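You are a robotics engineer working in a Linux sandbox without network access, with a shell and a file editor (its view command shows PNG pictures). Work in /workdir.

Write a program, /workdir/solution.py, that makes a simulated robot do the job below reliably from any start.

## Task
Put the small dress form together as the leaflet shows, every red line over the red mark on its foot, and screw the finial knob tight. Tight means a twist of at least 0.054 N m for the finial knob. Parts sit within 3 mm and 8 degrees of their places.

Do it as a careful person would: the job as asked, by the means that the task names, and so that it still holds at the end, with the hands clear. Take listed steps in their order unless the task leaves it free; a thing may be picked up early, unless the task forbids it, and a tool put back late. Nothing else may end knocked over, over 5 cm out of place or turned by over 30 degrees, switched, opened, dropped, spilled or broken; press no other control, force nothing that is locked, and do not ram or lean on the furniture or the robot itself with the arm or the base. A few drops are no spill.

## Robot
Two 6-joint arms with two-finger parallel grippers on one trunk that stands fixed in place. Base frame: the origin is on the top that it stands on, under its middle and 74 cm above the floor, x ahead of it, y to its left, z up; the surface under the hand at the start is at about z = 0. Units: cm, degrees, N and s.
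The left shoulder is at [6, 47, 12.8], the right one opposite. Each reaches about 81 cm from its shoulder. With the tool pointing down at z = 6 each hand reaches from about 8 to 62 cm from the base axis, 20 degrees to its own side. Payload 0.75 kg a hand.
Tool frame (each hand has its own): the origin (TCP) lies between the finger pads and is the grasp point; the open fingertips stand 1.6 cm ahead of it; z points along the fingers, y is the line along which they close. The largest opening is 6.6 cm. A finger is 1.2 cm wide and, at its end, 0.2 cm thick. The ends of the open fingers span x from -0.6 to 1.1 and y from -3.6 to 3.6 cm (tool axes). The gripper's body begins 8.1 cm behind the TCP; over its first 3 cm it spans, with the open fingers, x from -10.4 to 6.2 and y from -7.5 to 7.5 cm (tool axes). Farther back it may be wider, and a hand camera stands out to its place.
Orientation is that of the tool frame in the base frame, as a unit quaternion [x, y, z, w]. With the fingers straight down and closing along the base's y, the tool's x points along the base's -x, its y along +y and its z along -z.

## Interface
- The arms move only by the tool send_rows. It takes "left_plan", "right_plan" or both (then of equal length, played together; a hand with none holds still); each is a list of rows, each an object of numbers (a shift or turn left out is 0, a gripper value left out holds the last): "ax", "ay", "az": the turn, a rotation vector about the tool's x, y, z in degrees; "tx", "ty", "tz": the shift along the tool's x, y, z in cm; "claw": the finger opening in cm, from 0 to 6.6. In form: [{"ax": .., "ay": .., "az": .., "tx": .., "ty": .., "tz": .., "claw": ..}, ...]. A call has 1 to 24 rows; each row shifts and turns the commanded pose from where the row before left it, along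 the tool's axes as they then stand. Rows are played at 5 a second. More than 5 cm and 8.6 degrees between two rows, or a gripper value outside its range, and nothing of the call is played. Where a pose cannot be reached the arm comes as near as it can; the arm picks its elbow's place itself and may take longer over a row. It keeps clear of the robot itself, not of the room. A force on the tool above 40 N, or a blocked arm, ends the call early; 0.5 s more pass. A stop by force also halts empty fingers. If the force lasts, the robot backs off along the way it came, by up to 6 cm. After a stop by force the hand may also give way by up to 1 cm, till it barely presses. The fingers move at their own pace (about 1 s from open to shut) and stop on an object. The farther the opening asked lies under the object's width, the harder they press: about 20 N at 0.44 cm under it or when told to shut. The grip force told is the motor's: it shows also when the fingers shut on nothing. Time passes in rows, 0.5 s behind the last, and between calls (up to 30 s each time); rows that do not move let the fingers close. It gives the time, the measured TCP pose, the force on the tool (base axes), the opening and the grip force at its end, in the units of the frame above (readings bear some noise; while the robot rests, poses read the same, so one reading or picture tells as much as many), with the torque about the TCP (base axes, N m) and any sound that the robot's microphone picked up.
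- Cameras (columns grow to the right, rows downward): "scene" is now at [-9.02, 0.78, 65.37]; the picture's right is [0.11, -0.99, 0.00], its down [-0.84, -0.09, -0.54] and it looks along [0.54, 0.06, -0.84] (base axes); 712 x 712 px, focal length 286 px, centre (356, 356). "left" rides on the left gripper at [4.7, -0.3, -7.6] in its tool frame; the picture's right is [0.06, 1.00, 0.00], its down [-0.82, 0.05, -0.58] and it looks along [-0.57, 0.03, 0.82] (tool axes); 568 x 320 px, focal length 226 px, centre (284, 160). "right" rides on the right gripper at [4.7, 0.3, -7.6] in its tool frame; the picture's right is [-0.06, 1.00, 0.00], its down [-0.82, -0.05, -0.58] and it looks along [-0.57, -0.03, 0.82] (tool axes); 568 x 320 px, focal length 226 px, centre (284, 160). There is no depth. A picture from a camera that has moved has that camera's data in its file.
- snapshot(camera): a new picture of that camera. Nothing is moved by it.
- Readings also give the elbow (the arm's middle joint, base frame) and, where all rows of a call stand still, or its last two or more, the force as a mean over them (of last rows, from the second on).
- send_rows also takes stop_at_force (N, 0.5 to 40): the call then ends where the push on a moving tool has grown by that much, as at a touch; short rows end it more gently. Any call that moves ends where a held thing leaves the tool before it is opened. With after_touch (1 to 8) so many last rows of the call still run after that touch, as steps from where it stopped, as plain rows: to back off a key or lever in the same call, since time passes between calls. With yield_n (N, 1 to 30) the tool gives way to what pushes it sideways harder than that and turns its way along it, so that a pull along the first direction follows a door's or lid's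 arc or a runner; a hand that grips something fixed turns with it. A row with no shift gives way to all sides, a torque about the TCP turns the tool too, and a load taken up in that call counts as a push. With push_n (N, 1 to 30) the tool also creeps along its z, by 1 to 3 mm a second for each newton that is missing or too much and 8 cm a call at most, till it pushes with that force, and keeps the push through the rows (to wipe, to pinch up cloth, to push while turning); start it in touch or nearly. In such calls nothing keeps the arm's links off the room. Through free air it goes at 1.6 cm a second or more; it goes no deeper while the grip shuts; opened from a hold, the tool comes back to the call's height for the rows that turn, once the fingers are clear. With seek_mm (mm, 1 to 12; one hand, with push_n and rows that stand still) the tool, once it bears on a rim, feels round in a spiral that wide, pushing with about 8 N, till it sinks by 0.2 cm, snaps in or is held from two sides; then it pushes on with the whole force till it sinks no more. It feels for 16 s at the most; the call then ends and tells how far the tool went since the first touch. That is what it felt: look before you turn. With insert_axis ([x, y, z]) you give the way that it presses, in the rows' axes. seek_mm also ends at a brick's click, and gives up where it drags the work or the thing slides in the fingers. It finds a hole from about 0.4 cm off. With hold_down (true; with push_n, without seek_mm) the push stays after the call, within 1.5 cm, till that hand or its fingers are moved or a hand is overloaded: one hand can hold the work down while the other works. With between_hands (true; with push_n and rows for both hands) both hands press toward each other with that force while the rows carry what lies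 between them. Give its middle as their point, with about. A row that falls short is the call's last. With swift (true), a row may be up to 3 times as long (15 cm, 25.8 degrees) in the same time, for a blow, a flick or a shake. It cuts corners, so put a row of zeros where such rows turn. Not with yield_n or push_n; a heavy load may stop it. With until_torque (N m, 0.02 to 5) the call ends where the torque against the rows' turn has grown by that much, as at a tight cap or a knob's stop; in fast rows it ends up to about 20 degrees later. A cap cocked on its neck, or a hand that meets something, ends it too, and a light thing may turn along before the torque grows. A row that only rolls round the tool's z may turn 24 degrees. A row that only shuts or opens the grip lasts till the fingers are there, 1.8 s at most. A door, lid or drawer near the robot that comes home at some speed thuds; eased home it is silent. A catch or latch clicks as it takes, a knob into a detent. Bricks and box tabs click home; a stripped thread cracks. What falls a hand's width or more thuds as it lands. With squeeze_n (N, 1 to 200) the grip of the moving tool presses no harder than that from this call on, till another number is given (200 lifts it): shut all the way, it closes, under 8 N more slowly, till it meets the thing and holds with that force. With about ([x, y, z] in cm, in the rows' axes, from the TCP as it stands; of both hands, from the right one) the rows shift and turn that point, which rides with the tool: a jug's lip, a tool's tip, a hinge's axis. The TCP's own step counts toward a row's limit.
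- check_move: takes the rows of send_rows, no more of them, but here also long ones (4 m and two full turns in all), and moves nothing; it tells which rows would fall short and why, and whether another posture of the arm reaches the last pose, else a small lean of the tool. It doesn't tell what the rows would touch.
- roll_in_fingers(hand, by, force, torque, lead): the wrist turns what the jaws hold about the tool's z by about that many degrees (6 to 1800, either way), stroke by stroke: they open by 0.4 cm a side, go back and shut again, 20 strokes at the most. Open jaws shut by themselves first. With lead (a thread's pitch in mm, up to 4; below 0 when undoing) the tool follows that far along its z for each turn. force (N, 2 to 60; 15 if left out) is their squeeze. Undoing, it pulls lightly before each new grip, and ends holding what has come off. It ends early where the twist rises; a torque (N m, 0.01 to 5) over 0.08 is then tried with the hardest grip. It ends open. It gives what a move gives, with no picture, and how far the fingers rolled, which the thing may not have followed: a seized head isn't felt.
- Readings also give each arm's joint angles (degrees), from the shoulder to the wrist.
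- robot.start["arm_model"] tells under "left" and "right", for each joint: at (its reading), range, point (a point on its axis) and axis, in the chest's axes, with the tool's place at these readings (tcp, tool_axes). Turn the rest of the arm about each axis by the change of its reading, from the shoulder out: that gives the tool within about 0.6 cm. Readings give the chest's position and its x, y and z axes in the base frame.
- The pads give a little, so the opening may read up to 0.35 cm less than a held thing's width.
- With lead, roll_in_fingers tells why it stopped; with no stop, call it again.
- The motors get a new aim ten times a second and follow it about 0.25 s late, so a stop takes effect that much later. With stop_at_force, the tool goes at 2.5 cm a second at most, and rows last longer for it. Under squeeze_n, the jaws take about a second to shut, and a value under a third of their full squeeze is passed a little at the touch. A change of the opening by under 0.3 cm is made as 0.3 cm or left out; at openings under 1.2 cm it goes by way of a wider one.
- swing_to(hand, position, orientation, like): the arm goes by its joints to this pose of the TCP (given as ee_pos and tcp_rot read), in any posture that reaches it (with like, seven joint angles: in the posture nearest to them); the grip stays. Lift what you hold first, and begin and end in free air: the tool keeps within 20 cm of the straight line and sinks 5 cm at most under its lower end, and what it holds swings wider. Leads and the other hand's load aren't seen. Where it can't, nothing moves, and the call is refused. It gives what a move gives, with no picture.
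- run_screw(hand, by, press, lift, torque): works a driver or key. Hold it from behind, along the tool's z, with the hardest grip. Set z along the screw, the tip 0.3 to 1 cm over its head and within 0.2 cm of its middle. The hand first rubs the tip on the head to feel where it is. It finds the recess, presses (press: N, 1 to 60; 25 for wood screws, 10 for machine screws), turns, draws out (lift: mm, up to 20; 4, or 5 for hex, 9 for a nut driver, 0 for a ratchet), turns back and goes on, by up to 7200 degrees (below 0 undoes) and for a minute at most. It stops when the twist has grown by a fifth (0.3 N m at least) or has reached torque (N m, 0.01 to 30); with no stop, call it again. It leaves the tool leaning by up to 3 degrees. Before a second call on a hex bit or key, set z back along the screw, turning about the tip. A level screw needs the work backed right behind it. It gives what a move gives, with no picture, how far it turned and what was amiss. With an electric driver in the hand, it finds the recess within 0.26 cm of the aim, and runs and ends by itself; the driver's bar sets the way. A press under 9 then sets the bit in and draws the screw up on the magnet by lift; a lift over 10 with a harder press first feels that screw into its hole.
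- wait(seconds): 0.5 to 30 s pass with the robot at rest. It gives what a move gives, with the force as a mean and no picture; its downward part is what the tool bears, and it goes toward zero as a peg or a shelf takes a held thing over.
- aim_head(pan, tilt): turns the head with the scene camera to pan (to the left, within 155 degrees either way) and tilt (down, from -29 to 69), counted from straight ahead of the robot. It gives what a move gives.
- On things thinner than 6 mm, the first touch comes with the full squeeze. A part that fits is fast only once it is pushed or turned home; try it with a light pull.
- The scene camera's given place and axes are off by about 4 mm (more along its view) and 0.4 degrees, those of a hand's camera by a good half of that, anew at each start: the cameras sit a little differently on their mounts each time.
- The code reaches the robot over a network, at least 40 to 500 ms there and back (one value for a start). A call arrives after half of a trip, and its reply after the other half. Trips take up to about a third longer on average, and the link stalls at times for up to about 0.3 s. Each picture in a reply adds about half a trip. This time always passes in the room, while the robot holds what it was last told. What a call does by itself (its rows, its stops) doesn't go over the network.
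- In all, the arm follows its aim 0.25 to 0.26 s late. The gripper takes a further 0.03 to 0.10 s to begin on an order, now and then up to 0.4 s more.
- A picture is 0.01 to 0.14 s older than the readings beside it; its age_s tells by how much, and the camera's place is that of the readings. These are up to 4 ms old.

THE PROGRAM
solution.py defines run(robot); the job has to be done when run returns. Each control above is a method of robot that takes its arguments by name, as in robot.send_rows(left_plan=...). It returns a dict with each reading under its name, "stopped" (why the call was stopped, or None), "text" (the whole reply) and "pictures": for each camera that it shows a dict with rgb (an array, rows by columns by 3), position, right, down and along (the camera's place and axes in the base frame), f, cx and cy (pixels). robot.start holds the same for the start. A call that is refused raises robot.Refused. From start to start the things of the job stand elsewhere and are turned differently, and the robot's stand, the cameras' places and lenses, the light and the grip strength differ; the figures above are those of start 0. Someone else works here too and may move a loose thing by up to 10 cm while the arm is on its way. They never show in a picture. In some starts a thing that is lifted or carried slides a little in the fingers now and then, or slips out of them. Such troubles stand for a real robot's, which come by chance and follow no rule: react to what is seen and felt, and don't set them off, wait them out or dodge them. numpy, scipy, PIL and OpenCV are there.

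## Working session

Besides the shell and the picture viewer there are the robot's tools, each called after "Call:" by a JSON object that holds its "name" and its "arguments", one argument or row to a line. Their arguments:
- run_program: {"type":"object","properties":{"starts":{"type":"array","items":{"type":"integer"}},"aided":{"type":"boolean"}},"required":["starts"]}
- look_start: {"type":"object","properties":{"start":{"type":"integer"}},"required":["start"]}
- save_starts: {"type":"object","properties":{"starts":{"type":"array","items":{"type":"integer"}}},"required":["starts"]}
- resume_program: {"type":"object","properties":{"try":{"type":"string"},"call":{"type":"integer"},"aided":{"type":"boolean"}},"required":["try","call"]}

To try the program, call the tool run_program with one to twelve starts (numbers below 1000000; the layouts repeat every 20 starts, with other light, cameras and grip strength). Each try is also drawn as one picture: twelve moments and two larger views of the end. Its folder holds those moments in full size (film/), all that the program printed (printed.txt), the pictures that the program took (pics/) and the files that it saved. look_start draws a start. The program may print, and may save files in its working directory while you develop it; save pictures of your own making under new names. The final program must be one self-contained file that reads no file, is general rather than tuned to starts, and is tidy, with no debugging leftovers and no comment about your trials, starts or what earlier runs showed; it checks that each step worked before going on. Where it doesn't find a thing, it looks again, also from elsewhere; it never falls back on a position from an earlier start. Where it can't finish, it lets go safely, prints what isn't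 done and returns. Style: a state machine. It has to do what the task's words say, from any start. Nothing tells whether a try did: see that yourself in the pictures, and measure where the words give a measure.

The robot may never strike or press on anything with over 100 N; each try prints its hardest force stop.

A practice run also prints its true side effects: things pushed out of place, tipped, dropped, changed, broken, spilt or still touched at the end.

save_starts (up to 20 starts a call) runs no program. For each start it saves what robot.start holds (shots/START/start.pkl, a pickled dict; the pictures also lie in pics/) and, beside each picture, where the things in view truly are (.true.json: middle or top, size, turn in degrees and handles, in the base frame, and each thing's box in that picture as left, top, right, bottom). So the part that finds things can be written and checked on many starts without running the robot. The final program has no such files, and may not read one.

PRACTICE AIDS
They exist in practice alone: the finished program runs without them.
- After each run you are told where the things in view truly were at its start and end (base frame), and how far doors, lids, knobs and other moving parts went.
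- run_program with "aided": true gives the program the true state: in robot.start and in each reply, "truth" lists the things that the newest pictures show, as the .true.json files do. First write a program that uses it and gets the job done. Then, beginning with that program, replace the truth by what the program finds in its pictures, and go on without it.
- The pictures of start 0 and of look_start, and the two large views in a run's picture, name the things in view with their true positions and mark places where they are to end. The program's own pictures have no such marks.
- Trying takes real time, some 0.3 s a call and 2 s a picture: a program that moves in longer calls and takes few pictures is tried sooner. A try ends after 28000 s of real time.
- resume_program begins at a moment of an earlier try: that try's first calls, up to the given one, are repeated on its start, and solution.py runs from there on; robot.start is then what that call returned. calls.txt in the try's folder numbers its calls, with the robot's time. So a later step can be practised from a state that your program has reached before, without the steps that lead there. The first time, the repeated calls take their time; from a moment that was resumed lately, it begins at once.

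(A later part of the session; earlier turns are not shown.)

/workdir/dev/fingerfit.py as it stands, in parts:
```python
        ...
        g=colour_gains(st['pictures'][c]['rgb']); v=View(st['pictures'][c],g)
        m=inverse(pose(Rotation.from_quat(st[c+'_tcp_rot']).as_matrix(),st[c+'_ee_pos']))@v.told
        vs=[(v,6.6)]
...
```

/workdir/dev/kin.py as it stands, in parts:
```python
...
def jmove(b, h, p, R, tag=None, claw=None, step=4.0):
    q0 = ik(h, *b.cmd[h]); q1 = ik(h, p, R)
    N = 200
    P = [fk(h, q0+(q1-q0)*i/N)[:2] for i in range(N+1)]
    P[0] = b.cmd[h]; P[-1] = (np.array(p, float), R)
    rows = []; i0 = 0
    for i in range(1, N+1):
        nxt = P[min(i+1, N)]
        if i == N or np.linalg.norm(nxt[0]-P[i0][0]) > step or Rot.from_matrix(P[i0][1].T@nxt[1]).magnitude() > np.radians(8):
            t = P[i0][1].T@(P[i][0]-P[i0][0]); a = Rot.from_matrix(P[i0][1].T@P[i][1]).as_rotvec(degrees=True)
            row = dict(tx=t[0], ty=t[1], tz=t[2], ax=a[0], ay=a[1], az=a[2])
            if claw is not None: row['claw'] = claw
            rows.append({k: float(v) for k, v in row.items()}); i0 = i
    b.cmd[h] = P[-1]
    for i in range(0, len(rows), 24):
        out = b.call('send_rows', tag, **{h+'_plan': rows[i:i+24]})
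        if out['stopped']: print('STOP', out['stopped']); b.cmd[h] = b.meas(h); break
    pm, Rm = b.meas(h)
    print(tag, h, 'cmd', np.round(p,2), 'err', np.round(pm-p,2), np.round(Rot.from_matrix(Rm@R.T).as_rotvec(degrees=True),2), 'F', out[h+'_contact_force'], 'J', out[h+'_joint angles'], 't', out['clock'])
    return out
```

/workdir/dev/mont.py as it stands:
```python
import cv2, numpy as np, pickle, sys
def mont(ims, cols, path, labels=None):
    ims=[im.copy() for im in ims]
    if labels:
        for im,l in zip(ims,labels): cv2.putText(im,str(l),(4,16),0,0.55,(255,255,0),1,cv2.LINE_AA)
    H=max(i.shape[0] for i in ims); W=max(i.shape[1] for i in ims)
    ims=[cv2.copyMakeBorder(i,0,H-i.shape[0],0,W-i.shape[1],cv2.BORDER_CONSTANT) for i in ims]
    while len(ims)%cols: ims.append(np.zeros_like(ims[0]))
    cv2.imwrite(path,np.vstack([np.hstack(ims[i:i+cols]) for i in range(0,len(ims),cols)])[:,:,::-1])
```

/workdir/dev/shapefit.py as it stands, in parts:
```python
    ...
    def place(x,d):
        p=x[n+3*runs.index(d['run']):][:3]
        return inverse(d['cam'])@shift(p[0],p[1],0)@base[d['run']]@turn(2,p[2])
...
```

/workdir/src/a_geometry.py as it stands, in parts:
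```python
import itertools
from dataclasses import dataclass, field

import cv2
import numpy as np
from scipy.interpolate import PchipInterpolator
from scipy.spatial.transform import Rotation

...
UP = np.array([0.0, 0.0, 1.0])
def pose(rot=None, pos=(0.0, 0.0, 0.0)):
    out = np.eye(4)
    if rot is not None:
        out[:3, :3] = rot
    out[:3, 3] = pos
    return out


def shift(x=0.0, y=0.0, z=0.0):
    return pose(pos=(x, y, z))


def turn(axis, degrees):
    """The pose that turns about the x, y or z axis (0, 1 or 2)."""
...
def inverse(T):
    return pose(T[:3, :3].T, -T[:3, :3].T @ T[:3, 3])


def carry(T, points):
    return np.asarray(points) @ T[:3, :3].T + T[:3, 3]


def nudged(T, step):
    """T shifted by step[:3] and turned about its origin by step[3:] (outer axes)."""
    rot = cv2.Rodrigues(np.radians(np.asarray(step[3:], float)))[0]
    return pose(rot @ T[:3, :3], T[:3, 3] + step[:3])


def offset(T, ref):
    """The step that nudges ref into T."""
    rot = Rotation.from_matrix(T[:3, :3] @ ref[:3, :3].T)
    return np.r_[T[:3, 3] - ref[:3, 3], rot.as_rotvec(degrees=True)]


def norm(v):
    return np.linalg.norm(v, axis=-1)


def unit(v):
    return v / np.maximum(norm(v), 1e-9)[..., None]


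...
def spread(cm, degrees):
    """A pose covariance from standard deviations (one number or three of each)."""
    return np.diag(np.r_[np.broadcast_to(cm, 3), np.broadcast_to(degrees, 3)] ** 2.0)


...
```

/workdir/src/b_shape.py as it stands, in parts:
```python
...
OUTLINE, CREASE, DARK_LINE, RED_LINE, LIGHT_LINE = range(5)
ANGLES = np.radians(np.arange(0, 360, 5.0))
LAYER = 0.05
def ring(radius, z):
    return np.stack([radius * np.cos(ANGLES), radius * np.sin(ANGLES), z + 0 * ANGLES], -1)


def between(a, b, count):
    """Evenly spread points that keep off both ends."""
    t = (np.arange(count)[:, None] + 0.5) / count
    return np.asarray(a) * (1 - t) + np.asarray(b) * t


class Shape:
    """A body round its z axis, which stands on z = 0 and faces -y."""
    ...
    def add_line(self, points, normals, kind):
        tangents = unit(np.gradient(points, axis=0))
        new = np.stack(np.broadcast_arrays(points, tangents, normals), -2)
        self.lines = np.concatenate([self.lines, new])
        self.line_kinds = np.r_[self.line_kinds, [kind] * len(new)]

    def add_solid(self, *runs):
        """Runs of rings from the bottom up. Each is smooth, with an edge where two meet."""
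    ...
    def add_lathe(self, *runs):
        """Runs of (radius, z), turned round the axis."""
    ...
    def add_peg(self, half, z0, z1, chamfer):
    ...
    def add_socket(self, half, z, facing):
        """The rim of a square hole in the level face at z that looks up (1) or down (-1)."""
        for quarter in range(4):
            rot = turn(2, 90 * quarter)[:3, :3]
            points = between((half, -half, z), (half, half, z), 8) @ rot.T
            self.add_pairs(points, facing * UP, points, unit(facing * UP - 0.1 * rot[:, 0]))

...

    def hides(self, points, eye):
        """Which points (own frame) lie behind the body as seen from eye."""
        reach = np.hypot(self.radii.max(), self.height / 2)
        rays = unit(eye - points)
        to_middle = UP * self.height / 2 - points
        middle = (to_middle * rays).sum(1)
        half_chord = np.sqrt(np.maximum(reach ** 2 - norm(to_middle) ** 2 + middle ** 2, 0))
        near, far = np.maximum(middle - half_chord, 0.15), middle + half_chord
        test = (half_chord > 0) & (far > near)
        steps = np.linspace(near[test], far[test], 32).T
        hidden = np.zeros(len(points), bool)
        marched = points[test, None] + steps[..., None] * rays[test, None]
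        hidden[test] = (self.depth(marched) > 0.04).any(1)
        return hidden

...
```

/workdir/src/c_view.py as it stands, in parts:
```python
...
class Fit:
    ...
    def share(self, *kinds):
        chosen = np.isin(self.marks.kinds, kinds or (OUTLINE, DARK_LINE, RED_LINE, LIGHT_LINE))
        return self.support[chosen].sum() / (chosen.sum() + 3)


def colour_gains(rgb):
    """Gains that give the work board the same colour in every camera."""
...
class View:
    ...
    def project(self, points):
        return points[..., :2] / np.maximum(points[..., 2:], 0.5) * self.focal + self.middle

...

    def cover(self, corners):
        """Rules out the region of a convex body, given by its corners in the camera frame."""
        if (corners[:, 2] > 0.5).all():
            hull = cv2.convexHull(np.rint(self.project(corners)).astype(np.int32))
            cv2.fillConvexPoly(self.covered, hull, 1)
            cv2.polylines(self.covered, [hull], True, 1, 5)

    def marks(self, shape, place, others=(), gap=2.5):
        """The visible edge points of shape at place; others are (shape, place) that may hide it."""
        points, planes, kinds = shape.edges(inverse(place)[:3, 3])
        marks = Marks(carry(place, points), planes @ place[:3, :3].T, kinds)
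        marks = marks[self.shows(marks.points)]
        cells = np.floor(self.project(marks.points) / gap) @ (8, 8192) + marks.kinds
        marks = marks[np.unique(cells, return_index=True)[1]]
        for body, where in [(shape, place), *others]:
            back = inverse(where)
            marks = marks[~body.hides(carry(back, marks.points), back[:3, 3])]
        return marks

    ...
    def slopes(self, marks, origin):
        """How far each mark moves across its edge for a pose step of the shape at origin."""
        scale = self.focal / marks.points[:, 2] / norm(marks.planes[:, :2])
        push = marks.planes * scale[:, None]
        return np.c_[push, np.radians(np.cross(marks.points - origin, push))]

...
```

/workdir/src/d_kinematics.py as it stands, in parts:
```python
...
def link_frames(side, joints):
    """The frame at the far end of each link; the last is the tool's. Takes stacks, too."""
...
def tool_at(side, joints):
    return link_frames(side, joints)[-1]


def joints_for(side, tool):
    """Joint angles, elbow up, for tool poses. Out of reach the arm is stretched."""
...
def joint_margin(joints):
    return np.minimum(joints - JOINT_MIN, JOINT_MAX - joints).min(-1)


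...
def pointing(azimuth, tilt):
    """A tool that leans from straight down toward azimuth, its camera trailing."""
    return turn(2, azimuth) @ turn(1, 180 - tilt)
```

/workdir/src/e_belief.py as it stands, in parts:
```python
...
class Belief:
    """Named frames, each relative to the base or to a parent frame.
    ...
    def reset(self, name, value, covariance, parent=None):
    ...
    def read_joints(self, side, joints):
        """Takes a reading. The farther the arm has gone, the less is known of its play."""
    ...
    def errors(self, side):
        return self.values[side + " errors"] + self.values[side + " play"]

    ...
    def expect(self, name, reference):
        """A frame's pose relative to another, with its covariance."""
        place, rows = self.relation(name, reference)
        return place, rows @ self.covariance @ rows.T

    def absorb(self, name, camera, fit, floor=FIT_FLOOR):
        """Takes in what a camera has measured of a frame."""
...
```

View /workdir/pics/z2.png

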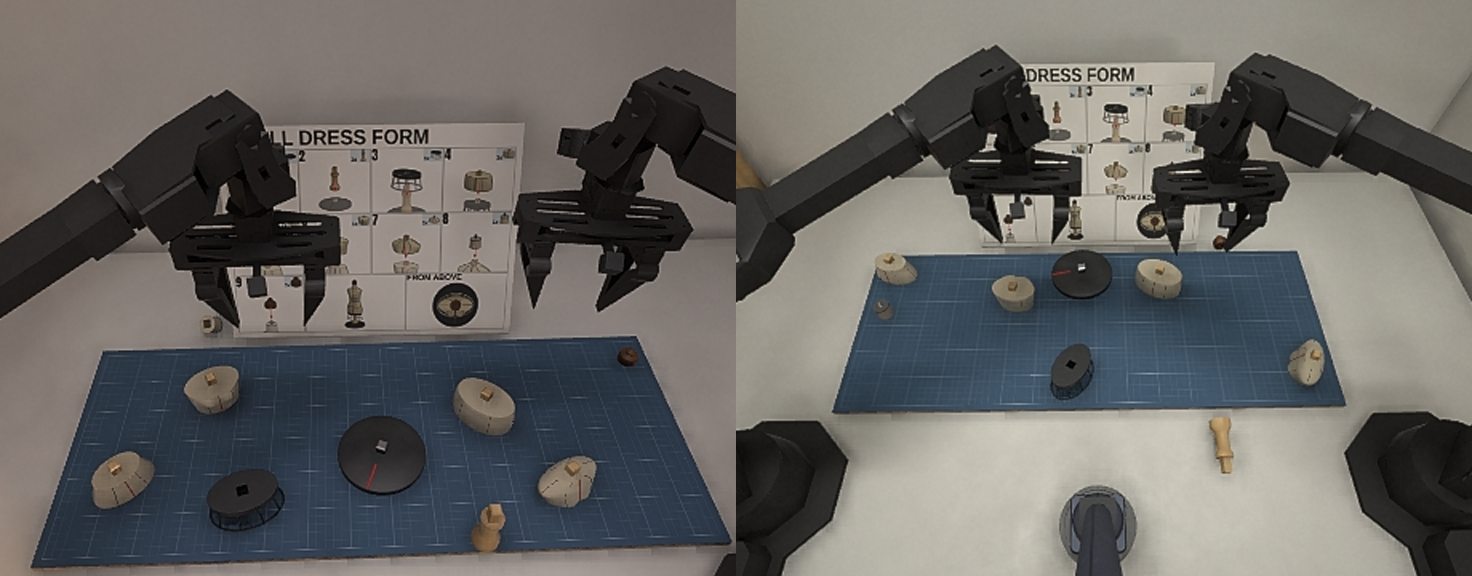

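```bash
cd /workdir && cat > src/f_parts.py <<'E'
# ----------------------------------------------------------------------------
# The kit, the work board and the gripper
# ----------------------------------------------------------------------------

PEG_HALF, PEG_HEIGHT, CHAMFER, SOCKET_HALF = 0.6, 1.2, 0.15, 0.63
BOARD_SIZE = np.array([80.0, 32.0, 0.9])
FINGERTIP = np.array([0.37, 0.0, 1.6])  # midway between the fingers' end edges
FULL_OPENING = 6.6

# Cuts through the torso: height, half width, depth in front, depth behind, swell of the bust.
TORSO = np.array([
    (0.0, 4.14, 2.53, 2.75, 0.00), (1.3, 4.31, 2.66, 2.93, 0.00), (2.7, 4.21, 2.59, 2.86, 0.00),
    (4.0, 3.97, 2.46, 2.66, 0.00), (5.1, 3.70, 2.37, 2.48, 0.00), (6.3, 3.21, 2.19, 2.13, 0.00),
    (7.4, 2.97, 2.06, 1.96, 0.00), (8.4, 3.13, 2.20, 2.05, 0.00), (9.4, 3.33, 2.46, 2.16, 0.23),
    (10.2, 3.47, 2.65, 2.27, 0.55), (10.9, 3.59, 2.60, 2.34, 0.70), (11.6, 3.67, 2.49, 2.36, 0.52),
    (12.2, 3.94, 2.41, 2.33, 0.25), (12.8, 4.18, 2.21, 2.22, 0.03), (13.3, 4.30, 2.07, 2.12, 0.00),
    (13.8, 3.97, 1.84, 1.93, 0.00), (14.2, 3.23, 1.63, 1.73, 0.00), (14.6, 2.40, 1.48, 1.52, 0.00),
    (15.0, 1.35, 1.33, 1.33, 0.00)])
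TORSO_CUT = PchipInterpolator(TORSO[:, 0], TORSO[:, 1:].T, axis=1)


def section_shape(low, high):
    def surface(angle, z):
        width, front, back, swell = TORSO_CUT(low + z)
        x, y = np.cos(angle), np.sin(angle)
        front = front + swell * np.exp(-((abs(x) - 0.41) / 0.33) ** 2)
        return np.stack(np.broadcast_arrays(width * x, np.where(y < 0, front, back) * y, z), -1)

    height = high - low
    shape = Shape(height + PEG_HEIGHT)
    shape.add_solid(surface(ANGLES, np.linspace(0, height, 25)[:, None]))
    shape.add_peg(PEG_HALF, height, shape.height, CHAMFER)
    shape.add_socket(SOCKET_HALF, 0, -1)
    z = np.linspace(0.2, height - 0.2, 16)
    for degrees in (-90, -120, -60, 0, 60, 120, 180):
        angle = np.radians(degrees)
        points = surface(angle, z)
        normals = unit(np.cross(surface(angle + 0.01, z) - points, surface(angle, z + 0.01) - points))
        shape.add_line(points + 0.02 * normals, normals, RED_LINE if degrees == -90 else DARK_LINE)
    return shape


def foot_shape():
    shape = Shape(2.8)
    dome = np.array([(5.55, 0.97), (3.6, 1.32), (1.8, 1.54), (0.3, 1.6)])
    shape.add_lathe([(5.5, 0), (5.6, 0.3), dome[0]], dome)
    shape.add_peg(PEG_HALF, 1.6, 2.8, CHAMFER)
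    radius = np.linspace(2.2, 5.2, 16)
    shape.add_line(np.c_[0 * radius, -radius, np.interp(radius, *dome[::-1].T) + 0.11], UP, RED_LINE)
    return shape


def column_shape():
    shape = Shape(7.8)
    shape.add_lathe([(1.58, 0), (1.64, 0.6), (1.49, 1.3), (1.0, 2.1), (0.92, 2.9), (0.91, 4.0),
                     (1.07, 4.6), (1.27, 5.25), (1.32, 5.6)])
    shape.add_peg(PEG_HALF, 5.6, 7.8, CHAMFER)
    shape.add_socket(SOCKET_HALF, 0, -1)
    return shape


def cage_shape():
    shape = Shape(4.2)
    shape.add_solid([ring(1, z) * (4.05, 2.57, 1) for z in (3.22, 3.7, 4.18)])
    shape.add_socket(SOCKET_HALF, 4.18, 1)
    shape.add_socket(SOCKET_HALF, 3.22, -1)
    shape.add_line(ring(1, 0.1) * (4.5, 2.92, 1), 0 * UP, DARK_LINE)
    for angle in np.radians(np.arange(0, 360, 36)):
        way = np.array([np.cos(angle), np.sin(angle), 1])
        shape.add_line(between(way * (4.5, 2.92, 0.3), way * (3.92, 2.45, 3.2), 6), 0 * UP, DARK_LINE)
    return shape


def neck_shape():
    shape = Shape(3.2)
    shape.add_lathe([(1.35, 0), (1.25, 2.0)], [(1.25, 2.0), (1.32, 2.2)])
    shape.add_lathe([(0.27, 2.2), (0.27, 3.0), (0.15, 3.2)])
    return shape


def knob_shape():
    shape = Shape(2.56)
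    shape.add_lathe([(1.2, 0), (1.34, 1.08), (1.24, 1.39)], [(1.24, 1.39), (0.56, 1.68)],
                    [(0.56, 1.68), (0.66, 2.05), (0.49, 2.27), (0.05, 2.56)])
    return shape


def board_shape():
    shape = Shape(BOARD_SIZE[2])
    top = shape.height
    for x in range(-39, 37, 5):
        shape.add_line(between((x, -15, top), (x, 15, top), 45), UP, LIGHT_LINE)
    for y in range(-15, 16, 5):
        shape.add_line(between((-39, y, top), (39, y, top), 117), UP, LIGHT_LINE)
    return shape


def finger_corners(opening, sign):
    """Along one finger's outline: outer root, outer tip, both inner tips, inner root."""
    corners = np.array([(1.62, 1.77, -2.1), (0.86, 0.16, 1.6), (0.86, 0.0, 1.6),
                        (-0.12, 0.0, 1.6), (-1.78, 0.47, -3.1)])
    return (corners + (0, opening / 2, 0)) * (1, sign, 1)


def fingers_shape(opening):
    shape = Shape(LAYER)
    for sign in (1, -1):
        corners = finger_corners(opening, sign)
        for k, count in ((0, 16), (2, 6), (3, 16)):
            shape.add_line(between(corners[k], corners[k + 1], count)[::-sign], 0 * UP, OUTLINE)
    return shape


def hand_balls(opening):
    """Balls (x, y, z, radius) that enclose the gripper, in the tool frame."""
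    finger = [(0.37, 0.1, 1.15, 0.48), (0.35, 0.45, 0.2, 0.9), (0.25, 0.9, -1.5, 1.5),
              (0.1, 1.3, -3.5, 2.3), (0.1, 1.6, -6.0, 3.1)]
    balls = [(x, sign * (opening / 2 + y), z, r) for x, y, z, r in finger for sign in (1, -1)]
    balls += [(0, y, -10.0, 3.3) for y in (-5.2, -2.6, 0, 2.6, 5.2)]
    balls += [(4.9, 0, -8.0, 2.0), (-8.0, 0, -11.0, 3.8), (-4.0, 0, -12.5, 2.8),
              (0, 0, -14.5, 3.6), (0, 0, -18.5, 4.0)]
    return np.array(balls)


@dataclass
class Part:
    name: str
    shape: Shape
    seat: float  # height of the next part's underside over this part's
    sink: float  # how far it goes down over the peg or stud below
    symmetry: int  # how many turns about its axis fit alike
    grip_height: float  # where the fingertips take it when it stands
    grip_width: float
    grip_turns: int  # from how many sides


def make_kit():
    def section(name, low, high):
        return Part(name, section_shape(low, high), high - low, PEG_HEIGHT, 1, high - low + 0.25, 1.2, 4)

    parts = [Part("foot", foot_shape(), 1.6, 0.0, 1, 1.85, 1.2, 4),
             Part("column", column_shape(), 2.4, PEG_HEIGHT, 4, 6.2, 1.2, 4),
             Part("hem cage", cage_shape(), 4.2, 2.2, 2, 3.35, 5.14, 2),
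             section("hip", 0.0, 4.0), section("waist", 4.0, 7.4),
             section("bust", 7.4, 11.6), section("shoulder", 11.6, 15.0),
             Part("neck", neck_shape(), 2.2, PEG_HEIGHT, 4, 0.7, 2.6, 12),
             Part("knob", knob_shape(), 0.0, 1.0, 12, 0.5, 2.65, 12)]
    return {part.name: part for part in parts}


KIT = make_kit()
ORDER = list(KIT)
BOARD = board_shape()
E
python - <<'E'
s=open('/workdir/src/b_shape.py').read()
s=s.replace('''    def hides(self, points, eye):''','''    @cached_property
    def skin(self):
        """Points all over the surface, about 1 cm apart."""
        points = np.concatenate([self.pairs[:, 0], self.lines[:, 0]])
        return points[np.unique(np.floor(points) @ (1, 64, 4096), return_index=True)[1]]

    @cached_property
    def drums(self):
        """Upright elliptic drums (half axes, bottom, top) that enclose the body."""
        points = np.concatenate([self.pairs[:, 0], self.lines[:, 0]])
        cuts = np.linspace(0, self.height, 2 + int(self.height / 1.2))
        bands = [(points[abs(points[:, 2] - (low + high) / 2) <= (high - low) / 2 + 1e-6], low, high)
                 for low, high in zip(cuts, cuts[1:])]
        return np.array([(*np.maximum(abs(band[:, :2]).max(0), 0.85), low, high)
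                         for band, low, high in bands])

    def distance(self, points):
        """Roughly how far points (own frame) are from the body."""
        a, b, low, high = self.drums.T
        x, y, z = points[..., :1], points[..., 1:2], points[..., 2:]
        radial = np.hypot(x, y) * (1 - 1 / np.maximum(np.hypot(x / a, y / b), 1e-6))
        axial = np.maximum(low - z, z - high)
        outside = np.hypot(np.maximum(radial, 0), np.maximum(axial, 0))
        return (outside + np.minimum(np.maximum(radial, axial), 0)).min(-1)

    def hides(self, points, eye):''')
open('/workdir/src/b_shape.py','w').write(s)
s=open('/workdir/src/a_geometry.py').read()
s=s.replace("from dataclasses import dataclass, field\n","from dataclasses import dataclass\nfrom functools import cached_property\n").replace("from scipy.spatial.transform","from scipy.sparse.csgraph import dijkstra\nfrom scipy.spatial.transform")
s=s.replace("    return np.asarray(points) @ T[:3, :3].T + T[:3, 3]","    return np.asarray(points) @ T[:3, :3].T + T[:3, 3]")
open('/workdir/src/a_geometry.py','w').write(s)
E
cat > src/g_arm.py <<'E'
# ----------------------------------------------------------------------------
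# Driving one arm
# ----------------------------------------------------------------------------

FRICTION_LAG = np.array([0.17, 0.72, 0.25, 0.08, 0.25, 0.08])  # degrees that a moving joint trails
ROWS_PER_CALL = 24


class Trouble(Exception):
    """A step did not go as it should."""


def tool_reading(reply, side):
    return pose(Rotation.from_quat(reply[side + "_tcp_rot"]).as_matrix(), reply[side + "_ee_pos"])


def row_between(before, after):
    step = inverse(before) @ after
    values = np.r_[step[:3, 3], Rotation.from_matrix(step[:3, :3]).as_rotvec(degrees=True)]
    return dict(zip(("tx", "ty", "tz", "ax", "ay", "az"), map(float, values)))


class Arm:
    """Moves an arm through joint angles as they are read, leading each joint by its lag.

    The lag is a sag plus friction against the last motion; both are learnt from the readings.
    """

    def __init__(self, rig, side):
        self.rig, self.side = rig, side
        self.opening = FULL_OPENING
        self.held = None
        self.command = None
        self.lag = np.c_[np.zeros(6), FRICTION_LAG]
        self.lag_doubt = np.array([np.diag([0.3, 0.3 * friction]) ** 2 for friction in FRICTION_LAG])

    @property
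    def joints(self):
        return self.rig.belief.joints[self.side]

    @property
    def tool(self):
        return self.rig.belief.place(self.side)

    def joints_to(self, tool):
        """The readings at which the tool truly is at these poses."""
        belief = self.rig.belief
        return joints_for(self.side, inverse(belief.stand(self.side)) @ tool) - belief.errors(self.side)

    def frames(self, joints):
        belief = self.rig.belief
        stand = belief.stand(self.side)
        return [stand @ frame for frame in link_frames(self.side, joints + belief.errors(self.side))]

    def balls(self, joints, opening=None, load=None):
        """Middles and radii of balls round the arm, the hand and a load (points in the tool frame)."""
        frames = self.frames(joints)
        hand = hand_balls(self.opening if opening is None else opening)
        if load is None and self.held:
            load = carry(self.rig.belief.values[self.held], KIT[self.held].shape.skin)
        if load is not None:
            hand = np.r_[hand, np.c_[load, np.full(len(load), 0.05)]]
        tool, elbow, wrist = frames[-1], frames[1][..., None, :3, 3], frames[2][..., None, :3, 3]
        middles = hand[:, :3] @ np.swapaxes(tool[..., :3, :3], -1, -2) + tool[..., None, :3, 3]
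        t = np.linspace(0, 1, 7)[:, None]
        limbs = [elbow + t * (wrist - elbow), elbow + t[1:4] * (SHOULDERS[self.side] - elbow)]
        return np.concatenate([*limbs, middles], -2), np.r_[[4.2] * 10, hand[:, 3]]

    def take_command(self):
        """Has the robot take a known command, from which later rows are counted."""
        tool = tool_at(self.side, self.joints)
        self.rig.call("swing_to", hand=self.side, position=tool[:3, 3].tolist(),
                      orientation=Rotation.from_matrix(tool[:3, :3]).as_quat().tolist())
        self.command = joints_for(self.side, tool)

    def send(self, rows, **options):
        reply = self.rig.call("send_rows", **{self.side + "_plan": rows}, **options)
        if reply["stopped"]:
            self.command = self.joints
            raise Trouble(f"the {self.side} arm was stopped: {reply['stopped']}")

    def drive(self, path, learn=True):
        """Plays a row for each of these joint angles."""
        before, way = self.joints, np.zeros(6)
        last, commands = before, []
        for joints in path:
            way = np.where(abs(joints - last) > 0.03, np.sign(joints - last), way)
            last = np.where(abs(joints - last) > 0.03, joints, last)
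            commands.append(joints + self.lag[:, 0] + way * self.lag[:, 1])
        poses = [tool_at(self.side, self.command)]
        for command in commands:
            step = offset(tool_at(self.side, command), poses[-1])
            parts = int(max(norm(step[:3]) / 4.8, norm(step[3:]) / 8.4)) + 1
            poses += [nudged(poses[-1], step * k / parts) for k in range(1, parts + 1)]
        rows = list(map(row_between, poses, poses[1:]))
        for k in range(0, len(rows), ROWS_PER_CALL):
            self.send(rows[k:k + ROWS_PER_CALL])
        self.command = commands[-1]
        if learn:
            self.learn_lag(way, abs(path[-1] - before).sum())

    def learn_lag(self, way, travel):
        self.lag_doubt[:, 0, 0] += (0.03 + 0.005 * min(travel, 60)) ** 2
        for k in np.flatnonzero(way):
            row = np.array([1, way[k]])
            shared = self.lag_doubt[k] @ row
            gain = shared / (row @ shared + 0.08 ** 2)
            self.lag[k] += gain * np.clip(self.command[k] - self.joints[k] - row @ self.lag[k], -1, 1)
            self.lag_doubt[k] -= np.outer(gain, shared)

    def paced(self, path, speed):
        """Rows along a dense path that gather speed (cm a row) and ease off again."""
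        tips = tool_at(self.side, path)[:, :3, 3]
        turned = abs(np.diff(path, axis=0))
        along = np.r_[0, np.cumsum(np.maximum(norm(np.diff(tips, axis=0)), 0.5 * norm(turned)))]
        ends = [0.0]
        while 2 * ends[-1] < along[-1] or len(ends) == 1:
            ends.append(ends[-1] + min(speed, 0.25 * 2 ** (len(ends) - 1)))
        ends = np.array(ends)
        stations = np.r_[ends[1:], 2 * ends[-1] - ends[-2::-1]] * along[-1] / (2 * ends[-1])
        return np.transpose([np.interp(stations, along, column) for column in path.T])

    def line_to(self, tool, count=12):
        start = self.tool
        step = offset(tool, start)
        return self.joints_to(np.array([nudged(start, step * t) for t in np.linspace(0, 1, count)]))

    def straight(self, tool, speed=1.5, learn=True):
        path = self.line_to(tool)
        if joint_margin(path[-1]) < -6 or abs(np.diff(path, axis=0)).max() > 20:
            raise Trouble(f"the {self.side} arm cannot go straight there")
        self.drive(self.paced(path, speed), learn)

    def miss(self, tool, point):
        """How far a point of the tool is from where it would be at this pose, and the angles."""
        now = self.tool
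        return np.r_[carry(now, point) - carry(tool, point), offset(now, tool)[3:]]

    def settle(self, tool, point=FINGERTIP, within=(0.06, 0.1, 0.7), tries=6):
        """Corrects until the point is within so much sideways, in height and in angle."""
        for _ in range(tries):
            miss = self.miss(tool, point)
            if (np.array([norm(miss[:2]), abs(miss[2]), norm(miss[3:])]) < within).all():
                return True
            self.drive([self.joints_to(tool)])
        return False

    def travel(self, goal, speed=3.5):
        """Goes round whatever is in the way to these joint angles."""
        stops = self.rig.route(self, goal)
        path = np.concatenate([np.linspace(a, b, 30) for a, b in zip(stops, stops[1:])])
        self.drive(self.paced(path, speed))

    def claw(self, opening, **options):
        self.send([{"claw": float(opening)}, {}], **options)
E
cat > src/h_rig.py <<'E'
# ----------------------------------------------------------------------------
# The robot in its room: readings, looks, free space
# ----------------------------------------------------------------------------

TRAVEL_MARGIN = 1.5
STANDING = spread((0.15, 0.15, 0.03), (0.3, 0.3, 3))


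class Rig:
    def __init__(self, robot):
        self.robot, self.belief = robot, Belief()
        self.arms = {side: Arm(self, side) for side in SIDES}
        self.found = set()  # the parts whose places are known
        self.rng = np.random.default_rng(0)
        self.read(robot.start)
        pictures = robot.start["pictures"]
        self.gains = {name: colour_gains(picture["rgb"]) for name, picture in pictures.items()}
        self.mounts = {}
        for side in SIDES:
            told = View(pictures[side], self.gains[side]).told
            self.mounts[side] = inverse(tool_reading(robot.start, side)) @ told
            self.belief.reset(side + " camera", self.mounts[side], spread(0.25, 0.25), side)

    def other(self, arm):
        return self.arms[SIDES[arm.side == SIDES[0]]]

    def read(self, reply):
        for side, arm in self.arms.items():
            self.belief.read_joints(side, joints_for(side, tool_reading(reply, side)))
            arm.opening = reply[side + "_width"]

    def call(self, control, **arguments):
        try:
            reply = getattr(self.robot, control)(**arguments)
        except self.robot.Refused as refusal:
            raise Trouble(f"{control} was refused: {refusal}") from refusal
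        if "left_ee_pos" in reply:
            self.read(reply)
        return reply

    # Looking

    def snapshot(self, camera):
        view = View(self.call("snapshot", camera=camera)["pictures"][camera], self.gains[camera])
        view.camera = camera + " camera"
        if camera in SIDES:
            self.belief.read_joints(camera, joints_for(camera, view.told @ inverse(self.mounts[camera])))
        return view

    def cover_hands(self, view):
        height, width = view.covered.shape
        for side, arm in self.arms.items():
            tool = self.belief.place(side, view.camera)
            for sign in (1, -1):
                corners = finger_corners(arm.opening, sign)
                if view.camera == side + " camera":
                    spots = view.project(carry(tool, corners))
                    root = spots[3] + (spots[4] - spots[3]) * (height - spots[3, 1]) / (spots[4, 1] - spots[3, 1])
                    edge = width * (sign > 0)
                    view.cover(np.r_[spots[1:4], [root, (edge, height), (edge, 0.39 * height)]])
                    continue
                knuckle = itertools.product((-2.7, 2.9), sign * (arm.opening / 2 + np.array([0.6, 3.0])), (-5.5, -9))
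                points = carry(tool, np.r_[corners, corners[3:] + (0, sign * 0.2, 0), list(knuckle)])
                if (points[:, 2] > 1).all():
                    view.cover(view.project(points))

    def look(self, camera):
        """A picture, with the camera's pose set right by the board's grid."""
        view = self.snapshot(camera)
        self.cover_hands(view)
        fit = view.fit(BOARD, *self.belief.expect("board", view.camera), self.bodies(view))
        if fit and fit.support.sum() > 30 and fit.share() > 0.3:
            self.belief.absorb("board", view.camera, fit, spread(0.01, 0.03))
        return view

    def bodies(self, view, but=None):
        return [(KIT[name].shape, self.belief.place(name, view.camera))
                for name in ORDER if name in self.found and name != but]

    def match(self, view, name):
        return view.fit(KIT[name].shape, *self.belief.expect(name, view.camera), self.bodies(view, name))

    def measure(self, view, name, least=0.5):
        """Updates a part's pose from a picture; tells whether it was seen where expected."""
        fit = self.match(view, name)
        if fit is None or fit.share() < least:
            return False
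        self.belief.absorb(name, view.camera, fit)
        return True

    def measure_fingers(self, side):
        view = self.snapshot(side)
        shape = fingers_shape(self.arms[side].opening)
        fit = view.fit(shape, *self.belief.expect(side, view.camera))
        if fit is None or fit.share() < 0.6:
            return False
        self.belief.absorb(side, view.camera, fit, spread(0.03, 0.5))
        return True

    # Free space

    def room_distance(self, points):
        """How far points are from the table, board, leaflet, camera mast and walls."""
        on_board = carry(inverse(self.belief.place("board")), points)
        beyond = abs(on_board - UP * BOARD_SIZE / 2) - BOARD_SIZE / 2
        board = norm(np.maximum(beyond, 0)) + np.minimum(beyond[..., 2], 0)
        x, y, z = np.moveaxis(carry(inverse(self.belief.place("leaflet")), points), -1, 0)
        leaflet = np.maximum.reduce([abs(x) - 21, z - 27, 0.45 * z - 0.89 * y])
        mast = norm(points[..., :2]) - np.where(points[..., 2] < 12, 6.5, 4)
        walls = np.minimum(62 - abs(points[..., 1]), points[..., 0] + 12)
        return np.minimum.reduce([points[..., 2], board, leaflet, mast, walls])

    def clearance(self, arm, joints, opening=None, load=None, ignore=(), other_joints=None):
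        """The least gap between the arm at each of these joint angles and all else."""
        middles, radii = arm.balls(joints, opening, load)
        gaps = self.room_distance(middles)
        other = self.other(arm)
        for name in self.found - {arm.held, other.held, *ignore}:
            local = carry(inverse(self.belief.place(name)), middles)
            near = norm(local) < 16
            gaps[near] = np.minimum(gaps[near], KIT[name].shape.distance(local[near]))
        for shoulder in SHOULDERS.values():
            base = np.maximum(norm(middles[..., 10:, :2] - shoulder[:2]) - 10, middles[..., 10:, 2] - 17)
            gaps[..., 10:] = np.minimum(gaps[..., 10:], base)
        theirs, their_radii = other.balls(other.joints if other_joints is None else other_joints)
        apart = cdist(middles.reshape(-1, 3), theirs) - their_radii - 1
        return (np.minimum(gaps, apart.min(1).reshape(gaps.shape)) - radii).min(-1)

    def route(self, arm, goal):
        """Joint angles to stop at on a free way from the arm's place to goal."""
        ends = np.array([arm.joints, goal])
        end_tools = arm.frames(ends)[-1]
        end_gaps = self.clearance(arm, ends)

        def free(joints):
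            away = cdist(arm.frames(joints)[-1][:, :3, 3], end_tools[:, :3, 3])
            needed = np.minimum((end_gaps - 0.15 + 0.2 * away).min(1), TRAVEL_MARGIN)
            return self.clearance(arm, joints) > needed

        def passable(a, b):
            return free(np.linspace(a, b, 3 + int(abs(b - a).max() / 1.5))).all()

        if passable(*ends):
            return ends
        count = 300
        tools = arm.frames(ends[0] + np.clip(self.rng.uniform(-0.4, 1.4, (count, 1)), 0, 1) * (goal - ends[0]))[-1]
        tools[:, :3, 3] += self.rng.normal((0, 0, 1), 1, (count, 3)) * self.rng.uniform(2, 12, (count, 1))
        stops = arm.joints_to(tools)
        stops = stops[joint_margin(stops) > 0]
        stops = np.r_[ends, stops[free(stops)][:80]]
        lengths = cdist(stops, stops) + 8
        lengths[0, 1] = 0
        passed = set()
        for _ in range(250):
            before = dijkstra(lengths, indices=0, return_predecessors=True)[1]
            if before[1] < 0:
                break
            way = [1]
            while way[0]:
                way.insert(0, before[way[0]])
            for leg in zip(way, way[1:]):
                if leg not in passed and not passable(*stops[list(leg)]):
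                    lengths[leg] = lengths[leg[::-1]] = 0
                    break
                passed.add(leg)
            else:
                return stops[way]
        raise Trouble(f"no free way for the {arm.side} arm")

    def viewpoint(self, arm, target, slopes, distances, cost=None, other_joints=None):
        """Joint angles from which the arm's camera has a free view of target, or None.

        slopes are the degrees by which it may look down; cost rates the azimuths it looks along.
        """
        mount = self.belief.values[arm.side + " camera"]
        options = np.array(list(itertools.product(np.arange(0, 360, 15.0), slopes, distances)))
        tools = []
        for azimuth, slope, distance in options:
            sight = (turn(2, azimuth) @ turn(1, slope))[:3, 0]
            tool = pointing(azimuth, 62 - slope)
            tools.append(shift(*(target - distance * sight - carry(tool, mount[:3, 3]))) @ tool)
        tools = np.array(tools)
        joints = arm.joints_to(tools)
        costs = abs(joints - arm.joints).max(1) / 100 + abs(joints[:, 3]) / 200
        costs += abs(options[:, 1] - slopes[0]) / 20 + abs(options[:, 2] - distances[0]) / 6
        if cost:
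            costs += cost(options[:, 0])
        other = self.other(arm)
        middles, radii = other.balls(other.joints if other_joints is None else other_joints)
        middles, radii = middles[radii > 1.6], radii[radii > 1.6]
        for k in np.argsort(costs):
            if joint_margin(joints[k]) < 2:
                continue
            sight = between(carry(tools[k], mount[:3, 3]), target, 8)
            if (cdist(sight, middles) < radii + 0.5).any():
                continue
            if self.clearance(arm, joints[k], FULL_OPENING, other_joints=other_joints) > TRAVEL_MARGIN:
                return joints[k]
        return None
E
python - <<'E'
s=open('/workdir/src/c_view.py').read()
old=s[s.index("    def cover(self, corners):"):s.index("    def marks(self")]
new='''    def cover(self, spots):
        """Rules out the convex region round these pixels."""
        hull = cv2.convexHull(np.rint(spots).astype(np.int32))
        cv2.fillConvexPoly(self.covered, hull, 1)
        cv2.polylines(self.covered, [hull], True, 1, 5)

'''
s=s.replace(old,new); open('/workdir/src/c_view.py','w').write(s)
s=open('/workdir/src/a_geometry.py').read()
s=s.replace("from scipy.spatial.transform","from scipy.spatial.distance import cdist\nfrom scipy.spatial.transform")
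open('/workdir/src/a_geometry.py','w').write(s)
E
cat > /tmp/t3.py <<'E'
exec(open('/workdir/dev/load.py').read())
DATA=pickle.load(open('/workdir/dev/data.pkl','rb'))
D={d['n']:d for d in DATA if d['run'][:3]=='006'}
ims=[]
for a,b in ((37,38),(44,45),(51,52),(56,57)):
    v=View(D[a]['pic'],D[a]['gains']); mount=pose(np.array([[-0.06,1,0],[-0.82,-0.05,-0.574],[-0.574,-0.035,0.818]]).T,(4.78,.3,-7.55))
    tool=D[b]['cam']@inverse(mount); T=inverse(D[a]['cam'])@tool
    im=cv2.resize((255*np.clip(v.rgb/160,0,1)**.6).astype(np.uint8),None,fx=2.5,fy=2.5,interpolation=cv2.INTER_CUBIC)
    for x,y,z,r in hand_balls(6.6):
        c=carry(T,(x,y,z)); uv=(v.project(c)+.5)*2.5
        cv2.circle(im,(int(uv[0]),int(uv[1])),int(r*v.focal/c[2]*2.5),(0,255,0),1)
    ims.append(im[200:800,420:1000][::-1,::-1])
mont(ims[:4],2,'/workdir/pics/z2.png')
for p in KIT.values(): print(p.name,len(p.shape.skin),len(p.shape.pairs),p.shape.drums.round(1).tolist())
E
python /tmp/t3.py
```

```text
foot 160 5064 [[5.6, 5.6, 0.0, 0.9], [5.6, 5.6, 0.9, 1.9], [0.8, 0.8, 1.9, 2.8]]
column 76 4664 [[1.6, 1.6, 0.0, 1.1], [1.5, 1.5, 1.1, 2.2], [1.0, 1.0, 2.2, 3.3], [1.0, 1.0, 3.3, 4.5], [1.3, 1.3, 4.5, 5.6], [1.3, 1.3, 5.6, 6.7], [0.8, 0.8, 6.7, 7.8]]
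hem cage 114 424 [[4.5, 2.9, 0.0, 1.0], [4.3, 2.6, 1.0, 2.1], [4.1, 2.4, 2.1, 3.2], [4.0, 2.6, 3.2, 4.2]]
hip 146 3656 [[4.3, 2.9, 0.0, 1.0], [4.3, 2.9, 1.0, 2.1], [4.3, 2.9, 2.1, 3.1], [4.1, 2.8, 3.1, 4.2], [0.8, 0.8, 4.2, 5.2]]
waist 108 3656 [[4.0, 2.7, 0.0, 1.2], [3.7, 2.4, 1.2, 2.3], [3.2, 2.2, 2.3, 3.4], [0.8, 0.8, 3.4, 4.6]]
bust 142 3656 [[3.1, 2.2, 0.0, 1.1], [3.3, 2.6, 1.1, 2.2], [3.6, 3.1, 2.2, 3.2], [3.7, 3.1, 3.2, 4.3], [0.8, 0.8, 4.3, 5.4]]
shoulder 122 3656 [[4.2, 2.8, 0.0, 1.2], [4.3, 2.2, 1.2, 2.3], [3.7, 1.8, 2.3, 3.4], [0.8, 0.8, 3.4, 4.6]]
neck 40 3312 [[1.4, 1.4, 0.0, 1.1], [1.3, 1.3, 1.1, 2.1], [1.3, 1.3, 2.1, 3.2]]
knob 28 3096 [[1.3, 1.3, 0.0, 0.9], [1.3, 1.3, 0.9, 1.7], [0.8, 0.8, 1.7, 2.6]]
```

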